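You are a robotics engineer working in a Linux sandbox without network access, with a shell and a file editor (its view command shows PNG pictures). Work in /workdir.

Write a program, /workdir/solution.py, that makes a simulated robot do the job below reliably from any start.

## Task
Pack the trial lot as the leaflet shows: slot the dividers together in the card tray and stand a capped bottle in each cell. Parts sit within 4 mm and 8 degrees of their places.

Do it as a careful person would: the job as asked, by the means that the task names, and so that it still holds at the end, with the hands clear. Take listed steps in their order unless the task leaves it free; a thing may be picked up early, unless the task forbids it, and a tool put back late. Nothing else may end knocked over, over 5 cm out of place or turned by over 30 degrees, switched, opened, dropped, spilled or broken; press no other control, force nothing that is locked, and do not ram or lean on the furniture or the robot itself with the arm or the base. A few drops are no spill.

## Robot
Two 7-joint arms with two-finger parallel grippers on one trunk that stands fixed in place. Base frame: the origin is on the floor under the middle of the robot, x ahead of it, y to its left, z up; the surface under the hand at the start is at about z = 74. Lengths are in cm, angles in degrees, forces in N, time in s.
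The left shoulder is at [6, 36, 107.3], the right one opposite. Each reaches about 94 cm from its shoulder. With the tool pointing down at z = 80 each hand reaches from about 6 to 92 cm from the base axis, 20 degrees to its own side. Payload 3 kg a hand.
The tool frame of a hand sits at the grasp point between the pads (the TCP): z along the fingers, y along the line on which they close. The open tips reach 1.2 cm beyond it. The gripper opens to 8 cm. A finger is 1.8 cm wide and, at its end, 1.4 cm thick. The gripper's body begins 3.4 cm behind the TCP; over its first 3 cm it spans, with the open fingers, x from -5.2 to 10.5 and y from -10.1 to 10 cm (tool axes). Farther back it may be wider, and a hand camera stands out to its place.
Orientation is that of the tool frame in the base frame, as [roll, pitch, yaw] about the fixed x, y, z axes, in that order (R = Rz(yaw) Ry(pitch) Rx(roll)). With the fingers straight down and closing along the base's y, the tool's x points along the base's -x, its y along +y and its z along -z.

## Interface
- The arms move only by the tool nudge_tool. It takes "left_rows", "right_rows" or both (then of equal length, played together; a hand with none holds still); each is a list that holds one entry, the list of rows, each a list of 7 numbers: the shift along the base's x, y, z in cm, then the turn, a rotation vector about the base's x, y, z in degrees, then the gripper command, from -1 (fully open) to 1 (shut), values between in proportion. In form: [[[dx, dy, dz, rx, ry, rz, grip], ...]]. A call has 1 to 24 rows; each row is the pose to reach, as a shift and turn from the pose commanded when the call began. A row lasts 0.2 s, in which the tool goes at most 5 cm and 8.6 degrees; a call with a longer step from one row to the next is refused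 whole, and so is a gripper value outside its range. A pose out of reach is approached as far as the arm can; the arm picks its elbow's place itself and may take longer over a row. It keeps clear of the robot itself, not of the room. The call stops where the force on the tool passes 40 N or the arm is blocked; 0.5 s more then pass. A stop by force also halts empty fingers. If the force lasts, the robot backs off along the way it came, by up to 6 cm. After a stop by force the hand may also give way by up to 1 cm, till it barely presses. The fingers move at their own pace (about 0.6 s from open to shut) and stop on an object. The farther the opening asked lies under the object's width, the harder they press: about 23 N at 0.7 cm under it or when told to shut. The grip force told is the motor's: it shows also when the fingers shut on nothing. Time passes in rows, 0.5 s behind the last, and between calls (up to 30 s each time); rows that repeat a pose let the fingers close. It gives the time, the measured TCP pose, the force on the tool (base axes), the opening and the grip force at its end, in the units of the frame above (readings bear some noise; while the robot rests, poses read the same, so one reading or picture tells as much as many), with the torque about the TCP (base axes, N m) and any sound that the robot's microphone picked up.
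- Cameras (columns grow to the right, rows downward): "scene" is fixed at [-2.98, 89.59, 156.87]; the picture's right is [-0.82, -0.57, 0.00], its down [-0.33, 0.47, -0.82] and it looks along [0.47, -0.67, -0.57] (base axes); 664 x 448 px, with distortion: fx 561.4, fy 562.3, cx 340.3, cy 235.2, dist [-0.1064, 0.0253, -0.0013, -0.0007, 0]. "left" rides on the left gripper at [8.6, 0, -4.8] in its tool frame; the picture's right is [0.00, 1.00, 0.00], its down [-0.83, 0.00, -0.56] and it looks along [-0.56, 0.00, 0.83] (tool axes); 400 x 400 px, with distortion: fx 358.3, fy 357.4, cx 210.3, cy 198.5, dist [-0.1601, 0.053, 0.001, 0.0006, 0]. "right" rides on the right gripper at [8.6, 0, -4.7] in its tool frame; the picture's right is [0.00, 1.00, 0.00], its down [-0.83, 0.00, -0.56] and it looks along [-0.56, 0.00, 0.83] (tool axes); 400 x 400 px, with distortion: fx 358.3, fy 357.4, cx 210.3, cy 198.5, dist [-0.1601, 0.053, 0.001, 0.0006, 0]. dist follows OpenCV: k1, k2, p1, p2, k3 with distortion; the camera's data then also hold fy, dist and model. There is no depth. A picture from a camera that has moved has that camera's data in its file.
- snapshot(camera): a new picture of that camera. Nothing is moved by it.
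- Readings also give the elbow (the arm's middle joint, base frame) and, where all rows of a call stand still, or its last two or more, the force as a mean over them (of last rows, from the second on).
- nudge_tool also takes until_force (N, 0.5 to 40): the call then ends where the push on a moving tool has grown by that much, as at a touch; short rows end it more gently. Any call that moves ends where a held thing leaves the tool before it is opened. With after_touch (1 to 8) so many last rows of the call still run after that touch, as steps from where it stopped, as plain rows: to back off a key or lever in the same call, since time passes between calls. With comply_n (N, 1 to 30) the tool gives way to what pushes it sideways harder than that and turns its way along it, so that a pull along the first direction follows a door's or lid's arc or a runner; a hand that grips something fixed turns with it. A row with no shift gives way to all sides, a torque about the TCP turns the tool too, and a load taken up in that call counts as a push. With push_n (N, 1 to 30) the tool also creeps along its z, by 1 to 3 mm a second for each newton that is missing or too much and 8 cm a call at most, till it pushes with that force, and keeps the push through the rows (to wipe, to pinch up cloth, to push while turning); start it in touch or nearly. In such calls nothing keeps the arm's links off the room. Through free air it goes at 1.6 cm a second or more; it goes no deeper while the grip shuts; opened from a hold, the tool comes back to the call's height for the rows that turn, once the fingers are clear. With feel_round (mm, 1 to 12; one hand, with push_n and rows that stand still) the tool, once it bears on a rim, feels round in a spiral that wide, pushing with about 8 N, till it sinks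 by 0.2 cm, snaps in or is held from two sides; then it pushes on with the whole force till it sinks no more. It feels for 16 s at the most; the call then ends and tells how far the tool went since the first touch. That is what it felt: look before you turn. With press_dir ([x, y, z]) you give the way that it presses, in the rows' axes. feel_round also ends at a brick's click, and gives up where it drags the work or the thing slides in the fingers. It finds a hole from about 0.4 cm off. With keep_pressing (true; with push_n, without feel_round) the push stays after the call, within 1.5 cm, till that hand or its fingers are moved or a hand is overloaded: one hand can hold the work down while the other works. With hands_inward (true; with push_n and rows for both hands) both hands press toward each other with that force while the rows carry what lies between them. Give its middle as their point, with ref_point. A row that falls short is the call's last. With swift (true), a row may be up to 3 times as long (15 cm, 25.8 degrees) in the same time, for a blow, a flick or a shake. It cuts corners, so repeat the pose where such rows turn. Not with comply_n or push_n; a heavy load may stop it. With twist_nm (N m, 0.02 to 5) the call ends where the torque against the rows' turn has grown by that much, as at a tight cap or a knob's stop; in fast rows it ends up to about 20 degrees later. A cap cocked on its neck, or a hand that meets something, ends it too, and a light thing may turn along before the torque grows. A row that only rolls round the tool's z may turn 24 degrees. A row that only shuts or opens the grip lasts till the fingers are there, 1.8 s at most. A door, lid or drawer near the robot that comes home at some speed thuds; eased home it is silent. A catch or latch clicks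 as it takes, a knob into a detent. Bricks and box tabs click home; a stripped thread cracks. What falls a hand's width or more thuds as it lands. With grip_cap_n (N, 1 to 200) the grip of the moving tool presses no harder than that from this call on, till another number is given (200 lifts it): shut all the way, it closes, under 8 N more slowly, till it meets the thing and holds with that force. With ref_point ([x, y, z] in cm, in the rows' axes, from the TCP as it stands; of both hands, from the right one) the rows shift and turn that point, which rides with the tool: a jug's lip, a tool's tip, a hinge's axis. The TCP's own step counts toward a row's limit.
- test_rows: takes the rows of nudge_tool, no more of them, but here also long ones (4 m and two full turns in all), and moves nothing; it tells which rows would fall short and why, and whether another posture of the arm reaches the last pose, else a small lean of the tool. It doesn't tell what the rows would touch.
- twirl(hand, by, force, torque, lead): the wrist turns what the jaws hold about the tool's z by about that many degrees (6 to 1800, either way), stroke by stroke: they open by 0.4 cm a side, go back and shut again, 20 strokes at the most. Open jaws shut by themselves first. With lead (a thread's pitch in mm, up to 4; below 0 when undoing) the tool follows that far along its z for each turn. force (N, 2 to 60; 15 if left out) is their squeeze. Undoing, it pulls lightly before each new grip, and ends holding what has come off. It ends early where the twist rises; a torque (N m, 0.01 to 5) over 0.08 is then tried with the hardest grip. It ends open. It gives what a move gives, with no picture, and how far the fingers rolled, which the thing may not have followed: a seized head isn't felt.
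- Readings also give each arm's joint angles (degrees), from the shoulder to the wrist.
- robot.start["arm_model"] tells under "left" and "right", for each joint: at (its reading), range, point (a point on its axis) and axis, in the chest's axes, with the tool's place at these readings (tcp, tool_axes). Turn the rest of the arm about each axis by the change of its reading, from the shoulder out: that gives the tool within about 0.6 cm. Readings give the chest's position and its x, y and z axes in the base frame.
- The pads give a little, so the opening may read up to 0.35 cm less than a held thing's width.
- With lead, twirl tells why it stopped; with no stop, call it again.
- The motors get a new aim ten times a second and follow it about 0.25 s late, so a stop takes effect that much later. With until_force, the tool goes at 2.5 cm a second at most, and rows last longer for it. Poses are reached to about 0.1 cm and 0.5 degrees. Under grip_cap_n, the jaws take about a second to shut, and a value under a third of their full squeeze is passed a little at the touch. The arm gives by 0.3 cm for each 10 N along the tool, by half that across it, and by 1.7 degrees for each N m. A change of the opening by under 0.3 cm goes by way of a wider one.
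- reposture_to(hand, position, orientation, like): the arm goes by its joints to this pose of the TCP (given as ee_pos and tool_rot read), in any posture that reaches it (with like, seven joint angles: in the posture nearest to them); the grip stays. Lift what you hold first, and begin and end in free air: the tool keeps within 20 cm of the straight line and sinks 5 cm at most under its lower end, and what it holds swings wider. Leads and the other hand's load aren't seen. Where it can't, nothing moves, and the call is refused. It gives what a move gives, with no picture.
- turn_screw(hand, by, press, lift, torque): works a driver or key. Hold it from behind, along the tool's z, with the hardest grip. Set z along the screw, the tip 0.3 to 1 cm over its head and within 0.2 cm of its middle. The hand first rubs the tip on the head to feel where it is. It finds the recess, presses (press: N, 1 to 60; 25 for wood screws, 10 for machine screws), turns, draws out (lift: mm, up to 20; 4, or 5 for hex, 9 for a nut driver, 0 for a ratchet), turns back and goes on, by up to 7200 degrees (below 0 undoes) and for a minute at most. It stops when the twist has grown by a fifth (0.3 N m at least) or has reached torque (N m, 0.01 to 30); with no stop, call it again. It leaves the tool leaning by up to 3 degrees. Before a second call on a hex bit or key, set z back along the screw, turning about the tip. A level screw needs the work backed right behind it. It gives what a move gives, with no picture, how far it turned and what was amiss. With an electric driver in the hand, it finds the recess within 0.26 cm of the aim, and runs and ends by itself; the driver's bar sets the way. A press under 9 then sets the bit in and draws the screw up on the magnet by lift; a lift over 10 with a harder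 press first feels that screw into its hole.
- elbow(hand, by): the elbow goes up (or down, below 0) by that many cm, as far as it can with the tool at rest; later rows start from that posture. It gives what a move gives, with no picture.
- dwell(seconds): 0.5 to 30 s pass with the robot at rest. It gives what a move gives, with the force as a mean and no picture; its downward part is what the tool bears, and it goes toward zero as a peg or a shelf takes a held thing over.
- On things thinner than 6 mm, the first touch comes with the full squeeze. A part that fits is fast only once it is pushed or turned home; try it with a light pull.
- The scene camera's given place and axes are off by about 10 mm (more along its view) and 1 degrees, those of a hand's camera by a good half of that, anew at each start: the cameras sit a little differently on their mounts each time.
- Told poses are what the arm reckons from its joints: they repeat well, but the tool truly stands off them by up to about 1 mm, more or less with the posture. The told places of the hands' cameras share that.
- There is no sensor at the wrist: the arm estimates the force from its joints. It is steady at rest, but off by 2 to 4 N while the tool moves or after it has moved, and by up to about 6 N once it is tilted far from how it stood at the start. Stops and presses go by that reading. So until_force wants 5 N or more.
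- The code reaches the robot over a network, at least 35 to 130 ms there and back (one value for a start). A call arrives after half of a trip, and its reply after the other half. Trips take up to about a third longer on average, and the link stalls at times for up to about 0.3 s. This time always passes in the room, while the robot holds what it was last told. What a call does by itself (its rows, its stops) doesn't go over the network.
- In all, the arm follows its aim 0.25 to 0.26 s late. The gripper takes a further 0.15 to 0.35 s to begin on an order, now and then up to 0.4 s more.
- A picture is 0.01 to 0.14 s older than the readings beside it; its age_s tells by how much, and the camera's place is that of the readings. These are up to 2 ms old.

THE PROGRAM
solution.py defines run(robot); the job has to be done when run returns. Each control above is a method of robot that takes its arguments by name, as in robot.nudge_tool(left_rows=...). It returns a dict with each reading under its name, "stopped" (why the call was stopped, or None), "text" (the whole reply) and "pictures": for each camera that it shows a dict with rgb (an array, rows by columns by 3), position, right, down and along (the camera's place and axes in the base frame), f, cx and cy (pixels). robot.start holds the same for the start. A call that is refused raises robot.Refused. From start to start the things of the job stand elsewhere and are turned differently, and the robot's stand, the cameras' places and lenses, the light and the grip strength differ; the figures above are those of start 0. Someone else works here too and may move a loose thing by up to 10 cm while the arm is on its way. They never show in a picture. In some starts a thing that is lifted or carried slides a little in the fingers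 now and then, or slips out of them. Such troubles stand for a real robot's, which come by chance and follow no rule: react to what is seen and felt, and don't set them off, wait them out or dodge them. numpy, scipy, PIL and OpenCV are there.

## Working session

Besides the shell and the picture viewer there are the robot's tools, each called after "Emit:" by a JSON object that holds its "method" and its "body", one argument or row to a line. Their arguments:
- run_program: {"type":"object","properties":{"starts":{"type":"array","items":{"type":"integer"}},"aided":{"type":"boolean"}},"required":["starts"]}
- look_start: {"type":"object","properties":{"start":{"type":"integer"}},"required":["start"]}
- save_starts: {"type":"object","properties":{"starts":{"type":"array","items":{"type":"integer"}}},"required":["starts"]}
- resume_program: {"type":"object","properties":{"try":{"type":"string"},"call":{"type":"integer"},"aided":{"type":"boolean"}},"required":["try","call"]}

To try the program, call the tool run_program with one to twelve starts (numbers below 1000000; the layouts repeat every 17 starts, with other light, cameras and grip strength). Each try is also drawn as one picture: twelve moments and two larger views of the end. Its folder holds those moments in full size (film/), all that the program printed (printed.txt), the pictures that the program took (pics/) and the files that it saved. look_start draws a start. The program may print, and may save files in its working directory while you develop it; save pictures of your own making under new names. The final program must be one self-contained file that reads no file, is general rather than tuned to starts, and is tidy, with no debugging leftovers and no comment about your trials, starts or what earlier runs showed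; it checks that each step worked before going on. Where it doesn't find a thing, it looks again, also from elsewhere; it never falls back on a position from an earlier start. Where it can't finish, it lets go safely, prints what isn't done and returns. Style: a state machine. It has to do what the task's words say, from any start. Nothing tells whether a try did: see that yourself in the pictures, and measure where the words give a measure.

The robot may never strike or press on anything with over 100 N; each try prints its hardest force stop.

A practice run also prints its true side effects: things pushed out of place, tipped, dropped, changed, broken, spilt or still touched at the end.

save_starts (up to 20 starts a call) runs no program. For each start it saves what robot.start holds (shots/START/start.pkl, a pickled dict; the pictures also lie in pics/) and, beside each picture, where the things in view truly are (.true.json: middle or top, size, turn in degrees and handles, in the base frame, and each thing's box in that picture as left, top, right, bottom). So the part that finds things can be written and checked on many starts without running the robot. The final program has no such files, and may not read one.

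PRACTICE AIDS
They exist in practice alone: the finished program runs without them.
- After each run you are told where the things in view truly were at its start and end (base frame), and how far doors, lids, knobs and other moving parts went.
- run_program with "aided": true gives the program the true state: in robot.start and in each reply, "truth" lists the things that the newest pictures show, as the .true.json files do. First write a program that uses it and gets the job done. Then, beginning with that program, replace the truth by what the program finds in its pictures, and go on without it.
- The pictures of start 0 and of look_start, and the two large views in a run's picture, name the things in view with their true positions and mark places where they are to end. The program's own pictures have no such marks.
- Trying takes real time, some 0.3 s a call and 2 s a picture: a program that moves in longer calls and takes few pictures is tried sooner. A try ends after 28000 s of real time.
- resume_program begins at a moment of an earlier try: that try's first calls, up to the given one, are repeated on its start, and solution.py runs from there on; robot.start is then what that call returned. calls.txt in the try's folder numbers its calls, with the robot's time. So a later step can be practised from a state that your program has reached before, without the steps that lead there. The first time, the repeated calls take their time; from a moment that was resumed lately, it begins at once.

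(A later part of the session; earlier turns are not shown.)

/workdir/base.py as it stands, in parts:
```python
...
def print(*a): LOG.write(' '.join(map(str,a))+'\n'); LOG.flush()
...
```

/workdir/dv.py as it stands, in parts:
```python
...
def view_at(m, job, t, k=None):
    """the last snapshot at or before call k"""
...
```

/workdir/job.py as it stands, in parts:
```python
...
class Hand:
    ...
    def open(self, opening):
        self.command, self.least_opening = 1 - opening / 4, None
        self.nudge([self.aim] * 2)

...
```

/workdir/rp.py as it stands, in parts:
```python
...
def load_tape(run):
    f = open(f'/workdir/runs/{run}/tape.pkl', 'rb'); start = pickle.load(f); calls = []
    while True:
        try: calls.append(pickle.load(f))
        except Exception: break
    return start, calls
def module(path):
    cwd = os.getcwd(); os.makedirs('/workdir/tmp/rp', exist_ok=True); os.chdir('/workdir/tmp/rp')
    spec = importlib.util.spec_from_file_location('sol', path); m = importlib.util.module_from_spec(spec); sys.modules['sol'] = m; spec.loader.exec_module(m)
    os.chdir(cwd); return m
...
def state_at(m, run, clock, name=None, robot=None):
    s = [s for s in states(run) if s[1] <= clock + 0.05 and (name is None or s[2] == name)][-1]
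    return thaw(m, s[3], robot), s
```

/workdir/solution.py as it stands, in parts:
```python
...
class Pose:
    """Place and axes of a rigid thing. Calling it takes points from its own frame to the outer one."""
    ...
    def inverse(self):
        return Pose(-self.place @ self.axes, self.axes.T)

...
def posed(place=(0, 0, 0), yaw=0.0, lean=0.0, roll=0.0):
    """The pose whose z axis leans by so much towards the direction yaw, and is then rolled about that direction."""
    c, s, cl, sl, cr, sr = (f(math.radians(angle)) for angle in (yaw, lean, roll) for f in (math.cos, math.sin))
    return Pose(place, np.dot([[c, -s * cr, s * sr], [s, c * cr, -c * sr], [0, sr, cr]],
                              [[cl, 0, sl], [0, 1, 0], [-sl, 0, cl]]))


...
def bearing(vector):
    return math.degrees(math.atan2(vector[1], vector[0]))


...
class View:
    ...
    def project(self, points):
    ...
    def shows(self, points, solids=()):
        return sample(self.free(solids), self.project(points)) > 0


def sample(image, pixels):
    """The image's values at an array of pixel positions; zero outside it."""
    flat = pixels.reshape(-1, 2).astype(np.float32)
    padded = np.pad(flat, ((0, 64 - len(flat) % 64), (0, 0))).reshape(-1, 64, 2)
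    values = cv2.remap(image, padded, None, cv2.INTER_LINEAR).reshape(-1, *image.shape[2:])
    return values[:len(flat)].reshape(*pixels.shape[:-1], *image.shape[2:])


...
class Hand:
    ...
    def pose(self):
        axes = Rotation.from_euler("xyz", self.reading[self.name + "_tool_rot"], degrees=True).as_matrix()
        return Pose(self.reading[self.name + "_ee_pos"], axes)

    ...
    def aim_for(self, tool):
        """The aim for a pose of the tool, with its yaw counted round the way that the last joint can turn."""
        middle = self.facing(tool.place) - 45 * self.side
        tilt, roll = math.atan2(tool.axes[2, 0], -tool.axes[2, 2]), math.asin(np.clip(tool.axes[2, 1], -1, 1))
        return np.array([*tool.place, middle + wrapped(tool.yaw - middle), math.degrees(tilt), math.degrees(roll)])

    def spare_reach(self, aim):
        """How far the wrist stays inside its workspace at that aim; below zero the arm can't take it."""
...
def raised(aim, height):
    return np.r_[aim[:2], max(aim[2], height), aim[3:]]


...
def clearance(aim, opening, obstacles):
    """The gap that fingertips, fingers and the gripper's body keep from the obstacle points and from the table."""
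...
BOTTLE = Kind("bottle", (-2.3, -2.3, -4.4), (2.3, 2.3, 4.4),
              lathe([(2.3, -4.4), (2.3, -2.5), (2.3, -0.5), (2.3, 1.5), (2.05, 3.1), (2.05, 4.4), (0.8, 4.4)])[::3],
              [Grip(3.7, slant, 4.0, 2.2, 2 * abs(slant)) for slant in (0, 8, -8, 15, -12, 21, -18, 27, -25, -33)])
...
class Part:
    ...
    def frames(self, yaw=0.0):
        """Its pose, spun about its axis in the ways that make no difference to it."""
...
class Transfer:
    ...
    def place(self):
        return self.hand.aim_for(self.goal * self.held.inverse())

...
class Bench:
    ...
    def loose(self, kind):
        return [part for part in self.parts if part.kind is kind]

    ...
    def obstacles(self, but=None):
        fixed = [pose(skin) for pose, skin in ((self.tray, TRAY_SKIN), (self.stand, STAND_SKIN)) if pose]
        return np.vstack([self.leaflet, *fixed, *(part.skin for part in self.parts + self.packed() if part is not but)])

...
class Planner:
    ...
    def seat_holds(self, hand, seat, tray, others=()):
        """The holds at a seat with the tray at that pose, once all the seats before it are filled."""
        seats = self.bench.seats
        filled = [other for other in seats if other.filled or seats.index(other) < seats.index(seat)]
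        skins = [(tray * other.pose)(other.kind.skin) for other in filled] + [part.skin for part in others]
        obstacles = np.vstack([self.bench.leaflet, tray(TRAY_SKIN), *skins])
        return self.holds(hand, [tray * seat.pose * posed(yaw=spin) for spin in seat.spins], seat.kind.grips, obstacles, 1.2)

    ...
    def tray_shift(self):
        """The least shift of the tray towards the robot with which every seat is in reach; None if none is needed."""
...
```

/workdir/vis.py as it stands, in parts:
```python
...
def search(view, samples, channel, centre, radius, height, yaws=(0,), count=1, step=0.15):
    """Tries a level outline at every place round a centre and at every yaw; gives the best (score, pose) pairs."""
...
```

View /workdir/runs/011_start9/film.png

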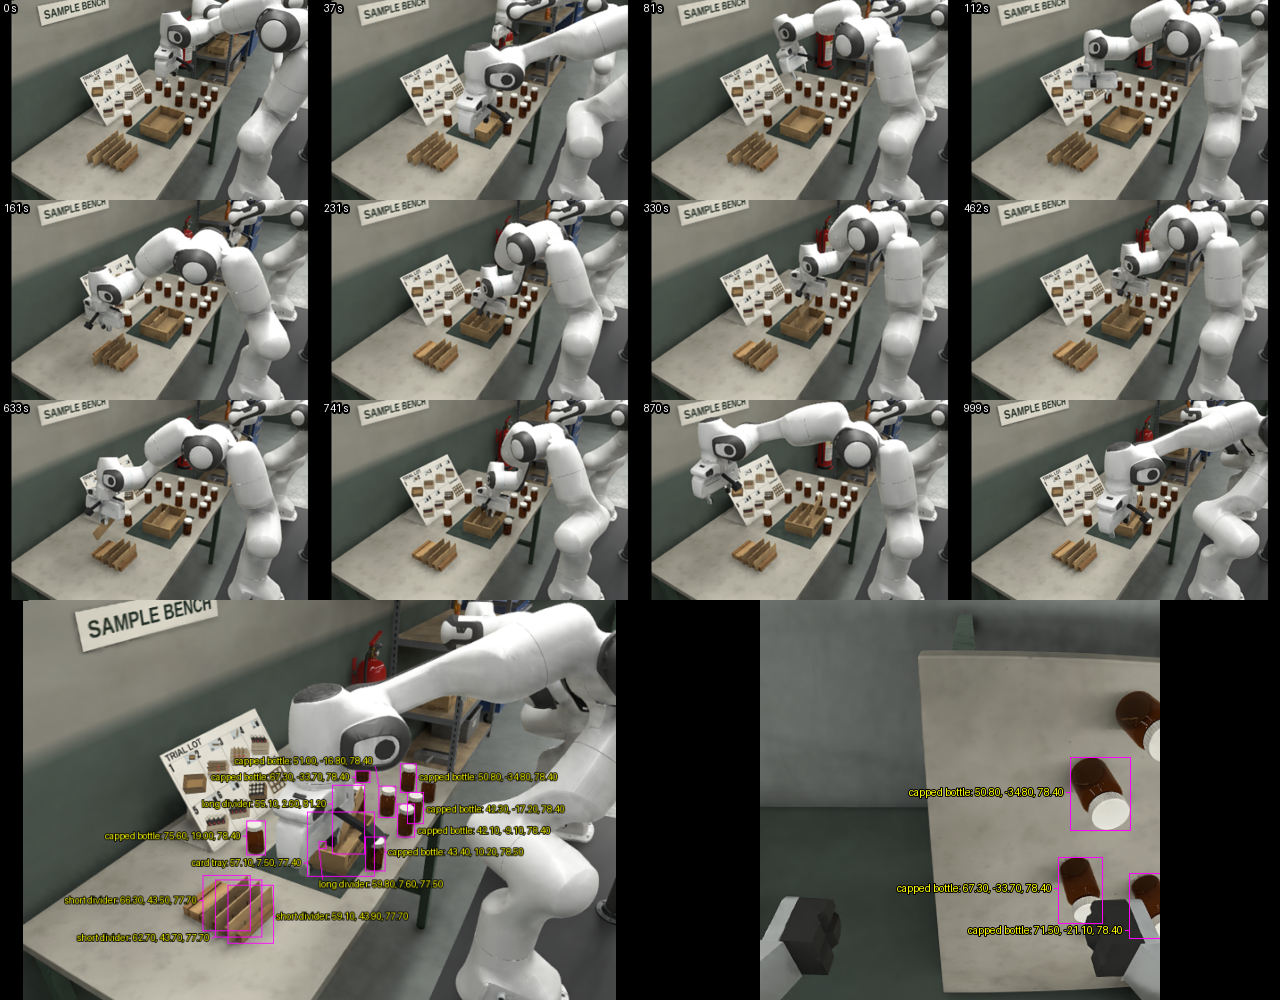

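```bash
cd /workdir && awk '$1>=251 && $1<=305' runs/011_start9/log.txt | grep -v "pic \|STATE" | cut -c1-130 | head -40; cat > tmp/t1.py <<'E'
import sys; sys.path.insert(0,'/workdir')
import rp
start,calls=rp.load_tape('011_start9')
clock=0
for i,(n,k,r) in enumerate(calls):
    if isinstance(r,dict):
        clock=r.get('clock',clock)
        if n=='snapshot' and 160<clock<310:
            print(i,round(clock),[(t['name'][:5],t['centre'],t.get('yaw'),t.get('tilt')) for t in r['truth'] if 'tray' in t['name'] or 'long' in t['name']])
print([t for t in calls[150][2].get('truth',[]) if 'long' in t['name']][:1])
E
python3 tmp/t1.py
```

```text
 251.1 SETBACK put_back a part does not go into its place
 256.4   entry [ 0.02  0.02  7.92 -0.13  0.1  -0.1 ] <err [ 0.1   0.74 -0.16] 0.1>
 260.6     TEXT left [ 69.3  43.1  82.2 -93.9   0.2  -0. ] [-0.6, 1.4, 1.3] 0.28 ["stopped in row 18 (left hand): the force on the
 261.8     TEXT left [ 69.3  43.2  82.  -93.9   0.1   0.2] [-1.1, 2.5, -0.4] 0.28 ["stopped in row 3 (left hand): the force on the
 261.8   lowered 1.95 [ 0.04  0.01  1.8  -0.13  0.1   0.2 ]
 271.7 fit_tray 0.98 900 [-0.22 -0.  ] 0.03 <err [ 0.1   0.06 -0.  ] -0.0>
 271.7   sitting [0.25, 0.25, 0.26] 31 [0.2  0.34 1.59] 0.0 0.0 <true [13.    0.12 -0.6 ] tilt 0>
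 271.7   sitting [0.11, 0.17, 0.18] 21 [-0.1   0.3   1.42] 0.0 0.0 <true [13.09  5.37 -0.6 ] tilt 0>
 271.7   sitting [0.12, 0.17, 0.19] 23 [-0.06  0.3   1.44] 0.0 0.0 <true [13.19 10.62 -0.6 ] tilt 0>
 271.7   sitting [0.25, 0.25, 0.29] 35 [0.36 0.2  0.94] 0.0 0.0 <true [ 16.28 -11.03  -0.6 ] tilt 0>
 271.7   sitting [0.26, 0.26, 0.24] 31 [ 0.43 -0.44  0.5 ] 0.0 0.0 <true [-13.94  -8.77  -0.5 ] tilt 3>
 271.7   sitting [0.13, 0.13, 0.13] 16 [ 0.12 -0.4   0.94] 0.0 0.0 <true [-13.85  -3.52  -0.5 ] tilt 3>
 271.7   sitting [0.13, 0.16, 0.16] 20 [-0.11 -0.35  1.82] 0.0 0.0 <true [-13.75   1.72  -0.5 ] tilt 3>
 271.7   sitting [0.17, 0.27, 0.17] 32 [ 0.24 -0.46  0.54] 0.0 0.0 <true [-13.66   6.97  -0.5 ] tilt 3>
 271.7   sitting [0.26, 0.26, 0.27] 32 [ 0.19 -0.18  1.56] 0.0 0.0 <true [-8.68 -8.87 -0.5 ] tilt 3>
 271.7   sitting [0.12, 0.13, 0.14] 16 [ 0.03 -0.16  1.48] 0.0 0.0 <true [-8.59 -3.62 -0.5 ] tilt 3>
 271.7   sitting [0.13, 0.13, 0.15] 18 [-0.07 -0.16  1.52] 0.0 0.0 <true [-8.49  1.63 -0.5 ] tilt 3>
 271.7   sitting [0.25, 0.25, 0.25] 30 [0.03 0.14 0.05] 0.0 0.0 <true [-8.4   6.88 -0.5 ] tilt 3>
 271.7   watch [] loose 12 packed 0
 271.7 PLAN 1 left long seat [ 0.   0.  -0.4] [69.3, 43.2, 80.2, -93.8, -0.0, 0.0] [54.7, 11.2, 79.9, -91.0, -0.0, 0.0]
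 277.4   sight [0.72, 0.72] False [ 0.05 -0.    0.  ] 0.0 <err [0.17 1.22 0.02] 0.3>
 279.2   sight [0.59, 0.59] False [ 0.04 -0.    0.  ] 0.0 <err [0.21 1.22 0.02] 0.2>
 283.4   gripped 0.25 [-0.02 -0.   -0.   -0.07 -0.2   0.4 ]
 289.9 fit_tray 0.98 268 [-0.07 -0.04] -0.11 <err [ 0.14 -0.01 -0.  ] -0.1>
 291.6   entry [-0.02 -0.02  8.02  0.05  0.   -0.  ] <err [0.09 1.22 0.07] -0.1>
 294.7     TEXT left [ 54.8  11.2  83.8 -91.2  -0.4  -0.2] [-1.4, 2.0, 1.5] 0.26 ["stopped in row 13 (left hand): the force on the
 296.4     TEXT left [ 54.8  11.2  82.6 -90.9  -0.3  -0.1] [-1.3, 2.7, 0.4] 0.26 ["stopped in row 5 (left hand): the force on the 
 297.5     TEXT left [ 54.7  11.2  82.6 -90.9  -0.    0.2] [-2.1, 3.0, 1.1] 0.26 ["stopped in row 3 (left hand): the force on the 
 299.0     TEXT left [ 54.8  11.2  82.6 -91.    0.    0.1] [-0.9, 2.9, 1.4] 0.26 ["stopped in row 4 (left hand): the force on the 
 300.4     TEXT left [ 54.8  11.2  82.6 -91.    0.1   0.1] [-1.3, 2.7, 1.5] 0.26 ["stopped in row 4 (left hand): the force on the 
 300.4   lowered 2.79 [0.07 0.02 2.64 0.15 0.1  0.1 ]
 304.5 fit_tray 0.97 267 [-0.3  -0.03] 0.33 <err [ 0.07 -0.01 -0.  ] 0.2>
112 160 [('card ', [57.1, 11.6, 77.4], 89.0, 0), ('long ', [69.2, 43.2, 77.7], -94.0, 0), ('long ', [59.8, 11.6, 77.5], -91.0, 0)]
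114 162 [('card ', [57.1, 11.6, 77.4], 89.0, 0), ('long ', [69.2, 43.2, 77.7], -94.0, 0), ('long ', [59.8, 11.6, 77.5], -91.0, 0)]
119 173 [('card ', [57.1, 11.6, 77.4], 89.0, 0), ('long ', [54.5, 11.6, 91.0], -91.0, 1), ('long ', [59.8, 11.6, 77.5], -91.0, 0)]
128 187 [('card ', [57.1, 11.3, 77.4], 89.0, 0), ('long ', [54.6, 11.3, 91.1], -91.0, 9), ('long ', [59.8, 11.3, 77.5], -91.0, 0)]
136 200 [('card ', [57.2, 11.1, 77.4], 89.0, 0), ('long ', [54.6, 10.7, 91.1], -90.0, 17), ('long ', [59.8, 11.0, 77.5], -91.0, 0)]
144 213 [('card ', [57.2, 11.1, 77.4], 89.0, 0), ('long ', [54.6, 10.4, 91.1], -91.0, 17), ('long ', [59.8, 11.0, 77.5], -91.0, 0)]
152 226 [('card ', [57.2, 11.0, 77.4], 89.0, 0), ('long ', [54.6, 10.4, 91.2], -91.0, 18), ('long ', [59.8, 10.9, 77.5], -91.0, 0)]
160 240 [('card ', [57.2, 11.1, 77.4], 89.0, 0), ('long ', [54.7, 10.4, 91.2], -91.0, 17), ('long ', [59.9, 11.0, 77.5], -91.0, 0)]
175 269 [('card ', [57.2, 11.1, 77.4], 89.0, 0), ('long ', [69.2, 42.0, 77.7], -94.0, 0), ('long ', [59.9, 11.0, 77.5], -91.0, 0)]
178 272 [('card ', [57.2, 11.1, 77.4], 89.0, 0), ('long ', [69.2, 42.0, 77.7], -94.0, 0), ('long ', [59.9, 11.0, 77.5], -91.0, 0)]
182 277 [('card ', [57.2, 11.1, 77.4], 89.0, 0), ('long ', [69.2, 42.0, 77.7], -94.0, 0), ('long ', [59.9, 11.0, 77.5], -91.0, 0)]
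184 279 [('card ', [57.2, 11.1, 77.4], 89.0, 0), ('long ', [69.2, 42.0, 77.7], -94.0, 0), ('long ', [59.9, 11.0, 77.5], -91.0, 0)]
189 290 [('card ', [57.2, 11.1, 77.4], 89.0, 0), ('long ', [54.6, 10.0, 91.0], -91.0, 0), ('long ', [59.9, 11.0, 77.5], -91.0, 0)]
198 304 [('card ', [57.3, 10.8, 77.4], 89.0, 0), ('long ', [54.7, 9.3, 91.5], -91.0, 18), ('long ', [59.9, 10.7, 77.5], -91.0, 0)]
[{'name': 'long divider', 'centre': [54.6, 10.2, 91.1], 'size': [21.4, 0.3, 5.8], 'yaw': -91.0, 'tilt': 18, 'foot_top_z': [85.1, 97.1]}]
```

```bash
cd /workdir && cat > tmp/t2.py <<'E'
import sys; sys.path.insert(0,'/workdir')
import rp, cv2, numpy as np
start,calls=rp.load_tape('011_start9')
snaps=[i for i,c in enumerate(calls) if c[0]=='snapshot']
def im(i): 
    r=calls[i][2]; p=list(r['pictures'].values())[0]; return cv2.resize(np.array(p['rgb'])[...,::-1],None,fx=1.6,fy=1.6,interpolation=cv2.INTER_CUBIC)
print(snaps[:40])
k=snaps.index(112)
cv2.imwrite('tmp/a.png',np.vstack([np.hstack([im(119),im(128)]),np.hstack([im(snaps[k-1]),im(snaps[k-6])])]))
E
python3 tmp/t2.py
```

```text
[4, 7, 10, 13, 16, 19, 23, 26, 29, 32, 35, 38, 41, 44, 47, 50, 53, 56, 59, 64, 67, 70, 73, 76, 79, 82, 86, 89, 93, 95, 100, 105, 108, 112, 114, 119, 128, 136, 144, 152]
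```

View /workdir/tmp/a.png

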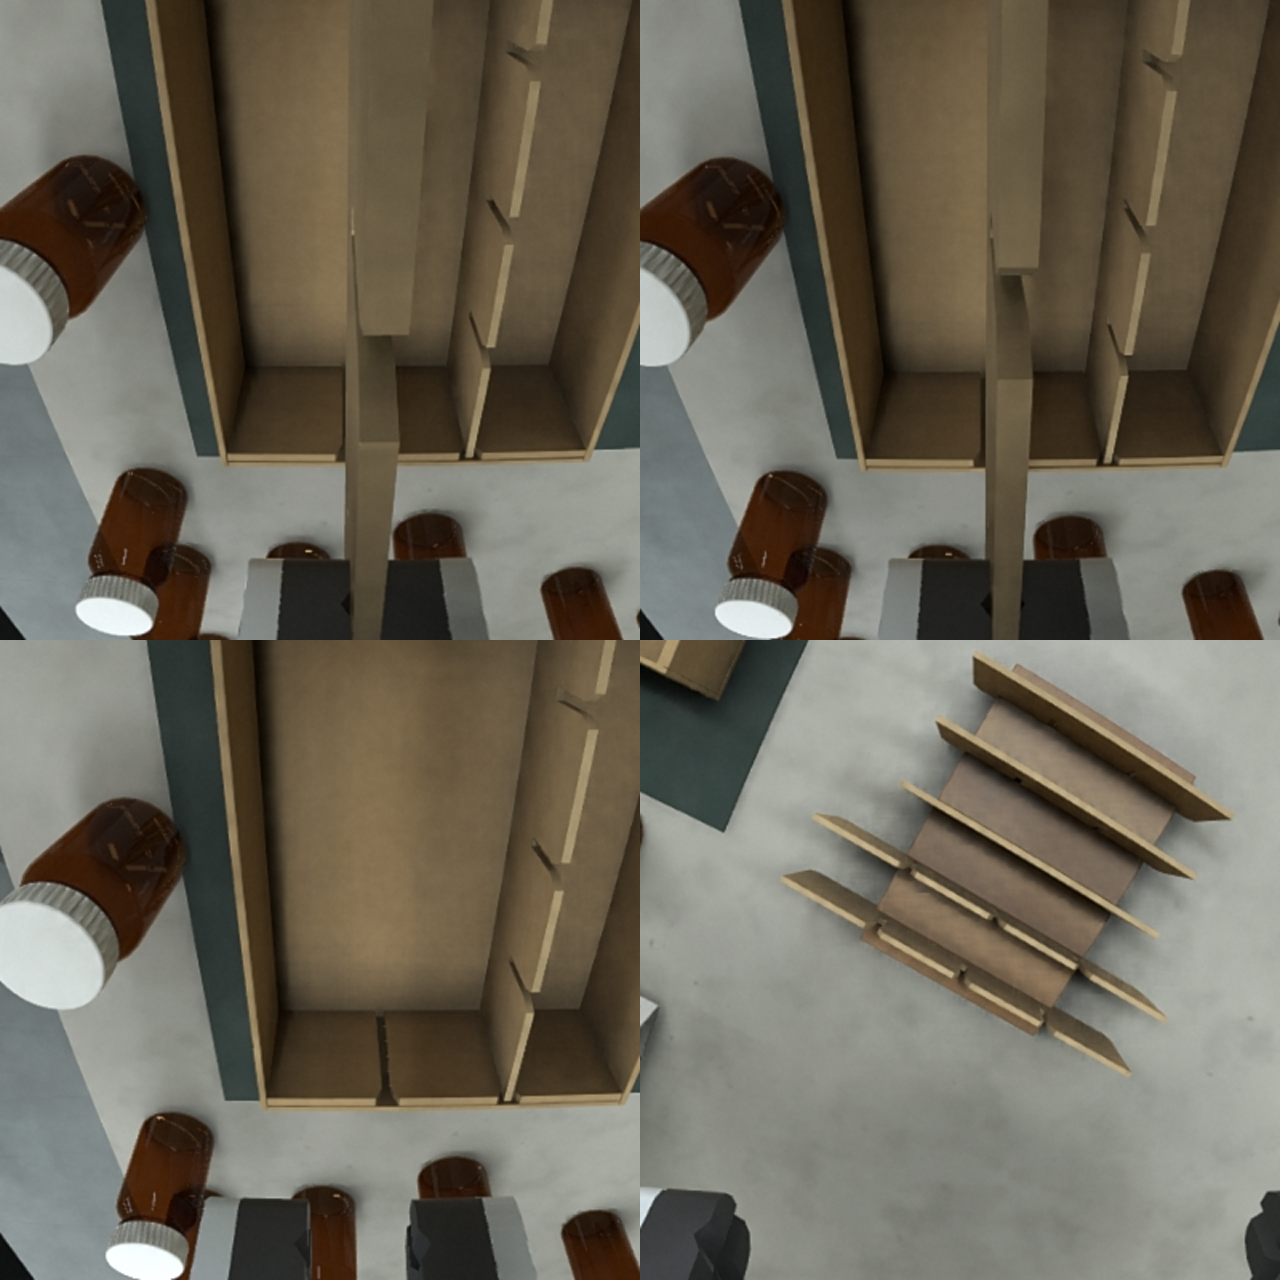

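```bash
cd /workdir && cat > tmp/t3.py <<'E'
import sys,glob,re; sys.path.insert(0,'/workdir')
import rp, numpy as np
np.set_printoptions(suppress=True,precision=2)
for d in sorted(sum([glob.glob(f'runs/{r}_start*') for r in sys.argv[1:]],[])):
    run=d.split('/')[1]
    L=open(d+'/log.txt').read().split('\n')
    ent=[];kind=None;ft=None
    for l in L:
        if 'PLAN' in l: kind=l
        if 'fit_tray' in l: ft=l
        if ' entry' in l and ('long' in kind or 'short' in kind): ent.append((float(l.split()[0]),kind,ft,l))
    if not ent: continue
    start,calls=rp.load_tape(run); out=[]
    for clock,kind,ft,l in ent[:5]:
        r=next(c[2] for c in calls if isinstance(c[2],dict) and abs(c[2].get('clock',-9)-clock)<0.06 and 'truth' in c[2] and 'left_ee_pos' in c[2])
        hand='left' if 'left' in kind else 'right'
        tr=[t for t in r['truth'] if 'tray' in t['name']][0]; dv=max([t for t in r['truth'] if 'divider' in t['name']],key=lambda t:t['centre'][2])
        a=np.radians(r[hand+'_tool_rot'][2]+180); ax=np.array([[np.cos(a),np.sin(a)],[-np.sin(a),np.cos(a)]])   # along(aim yaw dir), lateral
        rel=ax@(np.array(dv['centre'][:2])-tr['centre'][:2]); pitch=2.63 if 'long' in dv['name'] else 5.25
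        slot=(np.sign(rel[1])*pitch if 'long' in dv['name'] else round(rel[1]/pitch)*pitch)
        e=np.array(re.search(r'<err \[(.*?)\]',ft).group(1).split(),float)[:2]; e2=np.array(re.search(r'<err \[(.*?)\]',l).group(1).split(),float)[:2]
        out.append(f"{hand[0]}{dv['name'][0]}{np.degrees(a)%360:4.0f} true{rel[0]:+.2f}{rel[1]-slot:+.2f} tr{(ax@e)[0]:+.2f}{(ax@e)[1]:+.2f} dv{(ax@e2)[0]:+.2f}{(ax@e2)[1]:+.2f}")
    print(run[:3]+run[9:].ljust(3),' | '.join(out[i] for i in (0,1,3) if i<len(out)))
E
python3 tmp/t3.py 009 011
```

```text
0090   ll 284 true+0.05-0.06 tr+0.00-0.16 dv-0.00-0.08 | ll 284 true+0.14-0.09 tr+0.11-0.12 dv-0.01-0.04 | ls  14 true+0.10-0.02 tr-0.06-0.10 dv-0.09-0.04
00910  ll 273 true-0.05-0.02 tr-0.07-0.05 dv-0.10-0.00 | ll 274 true+0.04+0.02 tr-0.09+0.03 dv-0.13+0.02 | ls   4 true+0.10-0.01 tr+0.02+0.02 dv-0.10+0.05
00911  ll  15 true-0.14-0.01 tr-0.07+0.06 dv-0.03+0.07 | ll  15 true-0.07-0.04 tr-0.03+0.06 dv+0.01+0.06 | ls 284 true+0.05+0.19 tr-0.04+0.07 dv-0.12-0.03
00912  ll   3 true-0.04+0.08 tr+0.02-0.05 dv+0.03-0.03
00913  ll 353 true-0.11-0.02 tr-0.10-0.00 dv+0.01+0.02 | ll 353 true+0.01+0.01 tr-0.03+0.02 dv-0.00-0.05 | ls 263 true+0.01-0.10 tr+0.08-0.05 dv+0.05+0.02
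00916  ll 347 true-0.10+0.02 tr-0.07-0.07 dv+0.05+0.00 | ll 348 true-0.02-0.04 tr-0.02-0.10 dv-0.01-0.03 | ls 257 true+0.12-0.07 tr+0.10-0.04 dv-0.02+0.01
0093   ll   1 true-0.04-0.03 tr-0.05-0.05 dv-0.02-0.03 | ll   2 true+0.02+0.03 tr+0.06-0.03 dv-0.00-0.05 | ls 272 true+0.00+0.00 tr+0.01-0.04 dv+0.04-0.02
0094   ll 240 true+0.03-0.07 tr-0.06-0.01 dv-0.06-0.01 | ll 240 true+0.02-0.01 tr-0.02-0.08 dv-0.02-0.05 | ls 330 true+0.04+0.14 tr+0.00+0.00 dv-0.06-0.07
0095   ll 265 true-0.11-0.13 tr-0.18-0.16 dv-0.07-0.09 | ll 265 true+0.13-0.07 tr-0.07-0.19 dv-0.11-0.12 | ls 355 true+0.00+0.00 tr-0.10-0.02 dv-0.09+0.01
0097   ll 271 true-0.04-0.13 tr+0.03-0.04 dv+0.01+0.02 | ll 271 true+0.14+0.03 tr+0.04-0.04 dv-0.01-0.02 | ls   1 true+0.00+0.10 tr-0.02-0.02 dv-0.02-0.06
0099   ll 269 true+0.06+0.07 tr-0.02+0.07 dv-0.07+0.02
0111   ll 270 true+0.00+0.07 tr-0.04+0.05 dv+0.01-0.00 | ll 270 true-0.00+0.03 tr+0.01+0.07 dv+0.04+0.02 | ls   0 true+0.10-0.00 tr+0.06+0.03 dv-0.09+0.04
01110  ll 274 true-0.04-0.02 tr-0.07-0.03 dv-0.08-0.00 | ll 273 true+0.05+0.02 tr-0.03+0.05 dv-0.08+0.01 | ls   3 true+0.11+0.09 tr-0.02+0.07 dv-0.12-0.01
01112  ll   3 true-0.16-0.12 tr-0.03-0.06 dv+0.02+0.05 | ll   3 true+0.06+0.12 tr+0.07+0.02 dv+0.08-0.02 | ls 273 true+0.00+0.00 tr+0.04+0.04 dv+0.03+0.06
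01113  ll 353 true-0.21-0.04 tr-0.15-0.04 dv-0.01+0.01 | ll 354 true-0.00+0.01 tr-0.09-0.03 dv-0.12-0.01 | ls 264 true+0.00+0.00 tr-0.03+0.03 dv+0.01-0.03
0113   ll   2 true-0.03-0.03 tr-0.03-0.07 dv-0.04-0.06 | ll   2 true+0.01-0.07 tr+0.06-0.07 dv+0.01+0.02 | ls 272 true+0.00+0.00 tr+0.08+0.01 dv-0.02+0.00
0114   ll 240 true-0.04+0.01 tr-0.08-0.05 dv-0.04-0.05 | ll 240 true-0.06-0.06 tr-0.10-0.07 dv-0.04+0.00 | ls 330 true+0.09+0.05 tr+0.05+0.05 dv-0.03-0.01
0119   ll 269 true+0.07-0.03 tr-0.01+0.06 dv-0.03+0.06 | ll 270 true+0.01+0.23 tr-0.00+0.14 dv-0.02-0.02 | ll 269 true+0.55+0.04 tr+0.04+0.06 dv-0.73+0.01
```

```bash
cd /workdir && cat > tmp/t4.py <<'E'
import sys; sys.path.insert(0,'/workdir')
import rp, numpy as np
m=rp.module('/workdir/solution.py')
job,s=rp.state_at(m,'011_start2',120,'draw_tray_near'); b=job.bench; p=job.planner
print(b.tray.place,b.tray.yaw,b.leaflet[[0,-1]].round(1), 'leaflet yaw', m.bearing(b.leaflet[1]-b.leaflet[0]))
print([q.pose.place[:2].round(1).tolist() for q in b.loose(m.BOTTLE)])
for d in (0,2,3,4,4.5,5,5.5,6,7):
    tray=m.Pose(b.tray.place-(d,0,0),b.tray.axes)
    print(d,[ '/'.join(str(len(p.seat_holds(h,seat,tray))) for h in b.hands) for seat in b.seats])
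print(p.tray_shift())
seat=b.seats[0]; h=b.hands[0]
for d in (0,4.5):
  tray=m.Pose(b.tray.place-(d,0,0),b.tray.axes)
  for g in seat.kind.grips[:7]:
    for spin in seat.spins:
        aim=h.aim_for(tray*seat.pose*m.posed(yaw=spin)*g.tool)
        print(d,aim.round(0),round(h.spare_reach(aim),1),round(h.spare_reach(m.raised(aim,m.CARRY)),1),round(m.clearance(aim,1.5,b.leaflet),1))
E
python3 tmp/t4.py; grep -n "shift\|leaflet" runs/011_start2/log.txt | head
```

```text
[80.79475029  5.25287701 80.55      ] -268.71850755677025 [[ 96.5 -31.2  74. ]
 [100.9  20.5 101. ]] leaflet yaw 96.00000000000013
[[52.4, -11.1], [64.2, 5.4], [63.9, -7.1], [86.3, -15.3], [65.0, -48.3], [54.1, -39.0], [67.4, -39.7], [60.0, -24.9], [73.2, -22.8], [84.0, -25.6], [74.6, -30.4], [83.3, -38.3]]
0 ['0/0', '5/0', '12/0', '11/1', '4/4', '3/0', '0/0', '0/0', '0/0', '10/0', '8/2', '4/2', '1/5', '10/4', '9/8', '10/7', '9/8']
2 ['0/0', '9/1', '12/0', '13/5', '10/10', '7/0', '1/0', '0/0', '0/1', '10/0', '9/4', '8/3', '2/7', '10/6', '9/8', '10/10', '10/8']
3 ['3/0', '11/3', '12/0', '13/7', '10/10', '8/0', '6/0', '0/1', '0/2', '10/2', '9/5', '9/4', '4/8', '10/6', '9/8', '10/10', '10/8']
4 ['3/0', '11/3', '12/2', '13/7', '10/10', '9/0', '7/0', '1/1', '0/3', '10/3', '9/6', '9/5', '9/8', '10/8', '9/9', '10/10', '10/8']
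4.5 ['5/0', '12/5', '12/2', '13/11', '12/12', '9/0', '8/1', '1/2', '0/3', '10/3', '9/6', '9/6', '9/8', '10/8', '9/9', '10/10', '10/8']
5 ['5/0', '12/5', '12/2', '13/11', '12/12', '9/0', '8/2', '3/2', '0/3', '10/4', '9/6', '9/6', '9/8', '10/8', '9/9', '10/10', '10/8']
5.5 ['5/0', '12/5', '12/4', '13/11', '12/12', '9/0', '8/2', '5/2', '1/4', '10/4', '9/8', '9/7', '9/8', '10/8', '9/9', '10/10', '10/8']
6 ['7/0', '12/5', '12/4', '13/11', '12/12', '9/0', '9/2', '6/2', '1/4', '10/5', '9/8', '9/9', '10/8', '10/9', '9/9', '10/10', '10/8']
7 ['9/0', '12/7', '12/6', '13/13', '12/12', '9/0', '9/4', '8/3', '2/5', '10/6', '9/8', '9/9', '10/8', '10/10', '9/9', '10/10', '10/8']
[-3. -0. -0.]
0 [83.  5. 79. 91. -0.  0.] -1.0 -1.0 2.0
0 [ 83.   5.  79. -89.  -0.   0.] -3.8 -3.8 1.6
0 [83.  5. 79. 91.  8.  0.] -1.0 -1.0 1.6
0 [ 83.   5.  79. -89.   8.   0.] -5.0 -5.1 2.1
0 [83.  5. 79. 91. -8.  0.] -1.0 -1.0 2.2
0 [ 83.   5.  79. -89.  -8.   0.] -2.8 -2.7 1.0
0 [83.  5. 79. 91. 15.  0.] -1.0 -1.0 1.5
0 [ 83.   5.  79. -89.  15.   0.] -6.1 -6.2 2.3
0 [ 83.   5.  79.  91. -12.   0.] -1.0 -1.0 2.3
0 [ 83.   5.  79. -89. -12.   0.] -2.3 -2.2 0.8
0 [83.  5. 79. 91. 21.  0.] -1.0 -1.0 1.3
0 [ 83.   5.  79. -89.  21.   0.] -7.1 -7.1 2.1
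0 [83.  5. 79. 91. 27.  0.] -1.0 -1.0 1.0
0 [ 83.   5.  79. -89.  27.   0.] -8.2 -8.1 1.9
4.5 [79.  5. 79. 91. -0.  0.] -1.0 -1.0 4.2
4.5 [ 79.   5.  79. -89.  -0.   0.] 0.3 0.3 4.2
4.5 [79.  5. 79. 91.  8.  0.] -1.0 -1.0 4.1
4.5 [ 79.   5.  79. -89.   8.   0.] -0.9 -1.0 4.1
4.5 [79.  5. 79. 91. -8.  0.] -1.0 -1.0 4.1
4.5 [ 79.   5.  79. -89.  -8.   0.] 1.4 1.5 4.1
4.5 [79.  5. 79. 91. 15.  0.] -1.0 -1.0 4.1
4.5 [ 79.   5.  79. -89.  15.   0.] -2.0 -2.1 4.1
4.5 [ 79.   5.  79.  91. -12.   0.] -1.0 -1.0 4.1
4.5 [ 79.   5.  79. -89. -12.   0.] 1.9 2.1 4.1
4.5 [79.  5. 79. 91. 21.  0.] -1.0 -1.0 4.0
4.5 [ 79.   5.  79. -89.  21.   0.] -3.1 -3.2 4.0
4.5 [79.  5. 79. 91. 27.  0.] -1.0 -1.0 4.0
4.5 [ 79.   5.  79. -89.  27.   0.] -4.2 -4.2 4.0
14:  39.0 leaflet 741 [[93.4, -43.7, 74.0], [105.2, 12.9, 101.0]] heaps [[80.0, 6.0], [70.0, 33.0], [84.0, 23.0]]
39: 119.5 leaflet 665 [[96.5, -31.2, 74.0], [100.9, 20.5, 101.0]] bottles 12
```

```bash
cd /workdir && cat > tmp/t5.py <<'E'
import sys; sys.path.insert(0,'/workdir')
import rp, numpy as np
m=rp.module('/workdir/solution.py')
job,s=rp.state_at(m,'011_start10',618,'choose'); b=job.bench; p=job.planner
print(b.tray.place,b.tray.yaw,b.leaflet[[0,-1]].round(1), b.leaflet[b.leaflet[:,2]<75][-1].round(1),'leaflet yaw', m.bearing(b.leaflet[1]-b.leaflet[0]))
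part=b.loose(m.BOTTLE)[0]; print(part.pose.place)
for h in b.hands:
  rows=[]
  for f in part.frames(b.tray.yaw):
    for g in m.BOTTLE.grips:
        aim=h.aim_for(f*g.tool); sp=min(h.spare_reach(aim),h.spare_reach(m.raised(aim,m.CARRY)))
        if sp>-2: rows.append((min(sp,m.clearance(aim,g.opening,b.obstacles(but=part))),aim.round(0)[3:5].tolist(),round(sp,1),round(m.clearance(aim,g.opening,b.obstacles(but=part)),1), round(m.clearance(m.raised(aim,m.CARRY),g.opening,b.obstacles(but=part)),1)))
  rows.sort(key=lambda r:-r[0]); print(h.name); [print('  ',r[1:]) for r in rows[:10]]
E
python3 tmp/t5.py; awk '$1>=610 && $1<=620' runs/011_start10/log.txt | cut -c1-200 | head -20
```

```text
[63.24275434  6.47587125 80.55      ] -266.29556307087546 [[ 82.2 -17.3  74. ]
 [ 93.8  33.3 101. ]] [84.  33.6 74. ] leaflet yaw 88.00000000000016
[ 88.84751859 -18.37611797  78.35362869]
left
   ([94.0, -0.0], -1.0, np.float64(0.0), np.float64(0.0))
   ([94.0, 8.0], -1.0, np.float64(0.0), np.float64(0.0))
   ([94.0, -8.0], -1.0, np.float64(0.0), np.float64(0.0))
   ([94.0, 15.0], -1.0, np.float64(0.0), np.float64(0.0))
   ([94.0, -12.0], -1.0, np.float64(0.0), np.float64(0.0))
   ([94.0, 21.0], -1.0, np.float64(0.0), np.float64(0.0))
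   ([94.0, -18.0], -1.0, np.float64(0.0), np.float64(0.0))
   ([94.0, 27.0], -1.0, np.float64(0.0), np.float64(0.0))
   ([94.0, -25.0], -1.0, np.float64(0.0), np.float64(0.0))
   ([94.0, -33.0], -1.0, np.float64(0.0), np.float64(0.0))
right
   ([161.0, 21.0], 0.6, np.float64(0.0), np.float64(0.0))
   ([161.0, 27.0], 1.9, np.float64(0.0), np.float64(0.0))
   ([184.0, 21.0], 1.5, np.float64(0.0), np.float64(0.0))
   ([184.0, 27.0], 2.8, np.float64(0.0), np.float64(0.0))
   ([206.0, 21.0], 1.3, np.float64(0.0), np.float64(0.0))
   ([206.0, 27.0], 2.7, np.float64(0.0), np.float64(0.0))
   ([-41.0, -33.0], 0.5, np.float64(0.0), np.float64(0.0))
   ([-19.0, -25.0], 1.5, np.float64(0.0), np.float64(0.0))
   ([-19.0, -33.0], 2.9, np.float64(0.0), np.float64(0.0))
   ([4.0, -18.0], 0.7, np.float64(0.0), np.float64(0.0))
 614.3     TEXT right [58.1  3.5 82.8 48.7  0.3  0.1] [0.8, 0.4, 0.7] 4.0 ["stopped in row 22 (right hand): the force on the tool changed by as much as was asked; the commanded pose now lies on the ro
 614.3   lowered 0.23 [-0.02 -0.    0.08  0.01  0.3   0.1 ]
 614.3 STATE release
 617.9 STATE check_seat
 617.9     pic 108
 617.9 fit_tray 0.76 226 [ 0.01 -0.02] 0.02 <err [-0.16  0.08 -0.  ] -0.3>
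 617.9   sitting [1.0, 0.47, 0.46] 60 [0.02 0.2  0.08] 0.0 0.0 <true [-0.14  0.09 -0.  ] tilt 0>
 617.9 STATE choose
 617.9 STATE search_again
```

```bash
cd /workdir && cat >> dv.py <<'E'
def views_of(m, job, calls, upto):
    class T: pass
    t = T(); t.calls = calls
    return [view_at(m, job, t, i + 1) for i in range(min(upto, len(calls))) if calls[i][0] == 'snapshot']
def sheet(ims, cols, path, size=None):
    if size: ims = [cv2.resize(i, (size, size), interpolation=cv2.INTER_AREA) for i in ims]
    ims = list(ims) + [np.zeros_like(ims[0])] * (-len(ims) % cols)
    cv2.imwrite(path, np.vstack([np.hstack(ims[k:k + cols]) for k in range(0, len(ims), cols)]))
E
cat > tmp/t6.py <<'E'
import sys; sys.path.insert(0,'/workdir')
import rp, dv, cv2, numpy as np
m=rp.module('/workdir/solution.py'); run=sys.argv[1]
job,s=rp.state_at(m,run,1e9,'draw_tray_near'); b=job.bench
start,calls=rp.load_tape(run); views=dv.views_of(m,job,calls,s[0])
ims=[]
for v in views:
    vis=v.shows(b.leaflet)
    if vis.mean()>0.06:
        im=v.rgb[...,::-1].copy()
        for q in v.project(b.leaflet)[vis]: cv2.circle(im,tuple(int(x) for x in q),1,(0,0,255),-1)
        ims.append((vis.mean(),im))
print(len(views),len(ims)); ims.sort(key=lambda x:-x[0])
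dv.sheet([i for _,i in ims[:9]],3,'tmp/a.png')
E
python3 tmp/t6.py 011_start10
```

```text
28 12
```

View /workdir/tmp/a.png

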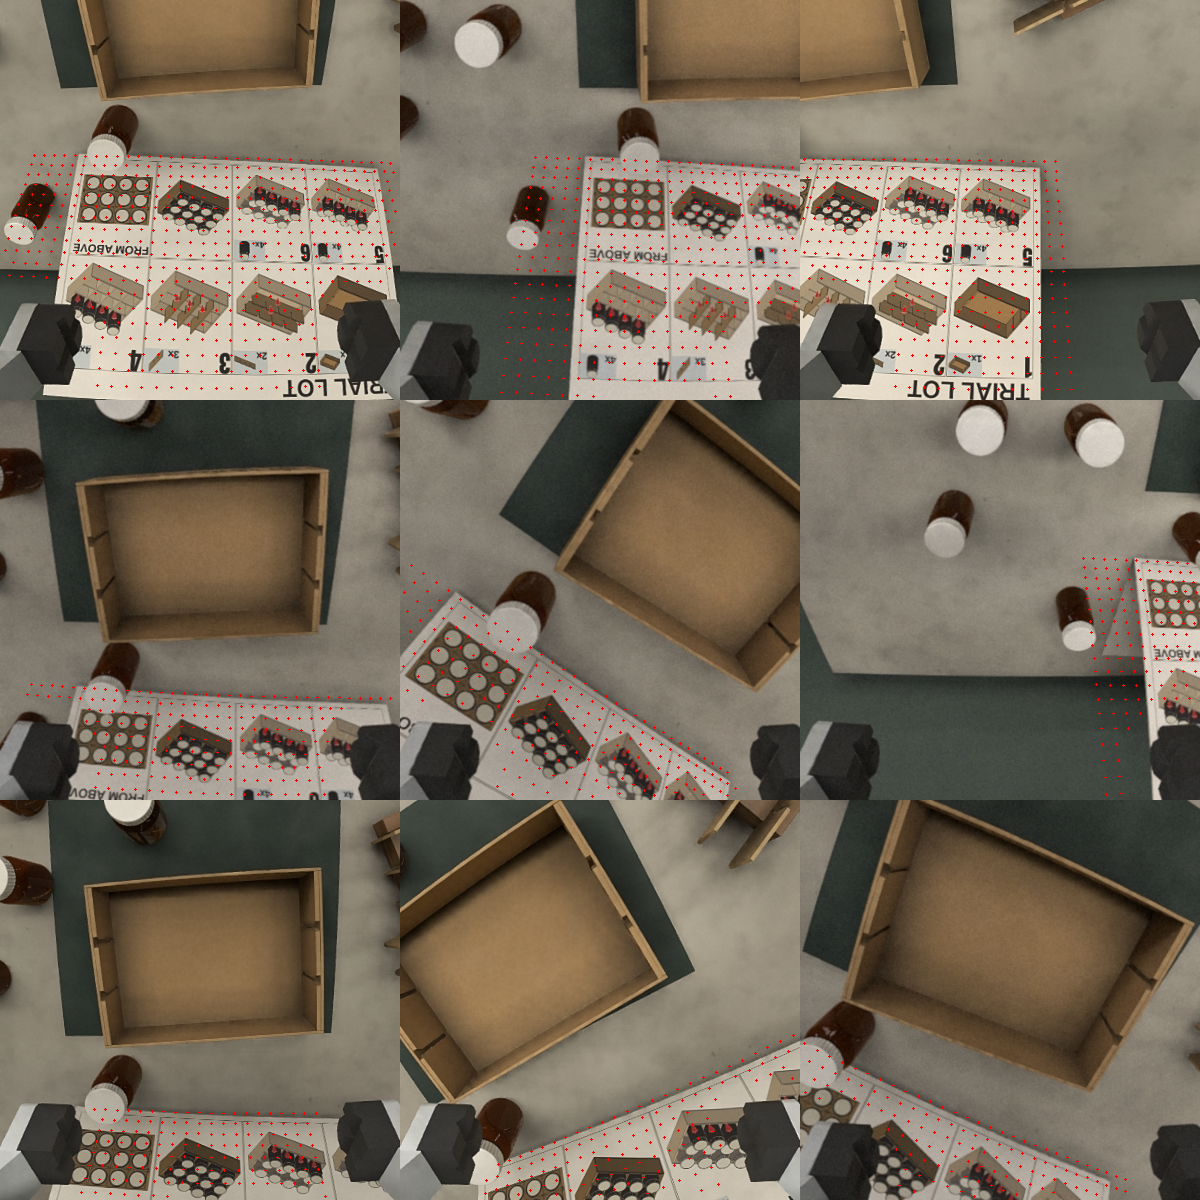

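```bash
cd /workdir && cat > tmp/t7.py <<'E'
import sys,pickle; sys.path.insert(0,'/workdir')
import rp, dv, cv2, numpy as np
m=rp.module('/workdir/solution.py'); ims=[]
for st in (1,2,3,4,9,10,12,13):
    run=f'011_start{st}'
    job,s=rp.state_at(m,run,1e9,'draw_tray_near'); b=job.bench
    start,calls=rp.load_tape(run); views=dv.views_of(m,job,calls,s[0]); del calls
    L=b.leaflet; yaw=m.bearing(L[1]-L[0])-90; fr=m.posed(m.TABLE*m.UP,yaw); loc=fr.inverse()(L); foot=loc[0,0]+1; mid=(loc[:,1].min()+loc[:,1].max())/2
    ys=mid+np.arange(-32,32,0.125)[::-1]; zs=np.arange(-2,30,0.125)[::-1]
    Y,Z=np.meshgrid(ys,zs); P=fr(np.dstack([foot+m.LEAFLET_SLOPE*Z,Y,Z]))
    acc=np.zeros(P.shape); n=np.zeros(P.shape[:2])
    for v in views:
        seen=v.shows(P); acc+=m.sample(v.colours,v.project(P))*seen[...,None]; n+=seen
    im=np.uint8(np.clip(acc/np.maximum(n,1)[...,None]*150,0,255))[...,::-1].copy()
    for k in range(0,512,40): cv2.line(im,(k+16,0),(k+16,8),(0,0,255))
    cv2.putText(im,f'{st} yaw {yaw:.0f} foot {foot:.1f}',(5,25),0,0.5,(0,255,255)); ims.append(im)
dv.sheet(ims,2,'tmp/a.png')
E
python3 tmp/t7.py
```

```text
(no output)
```

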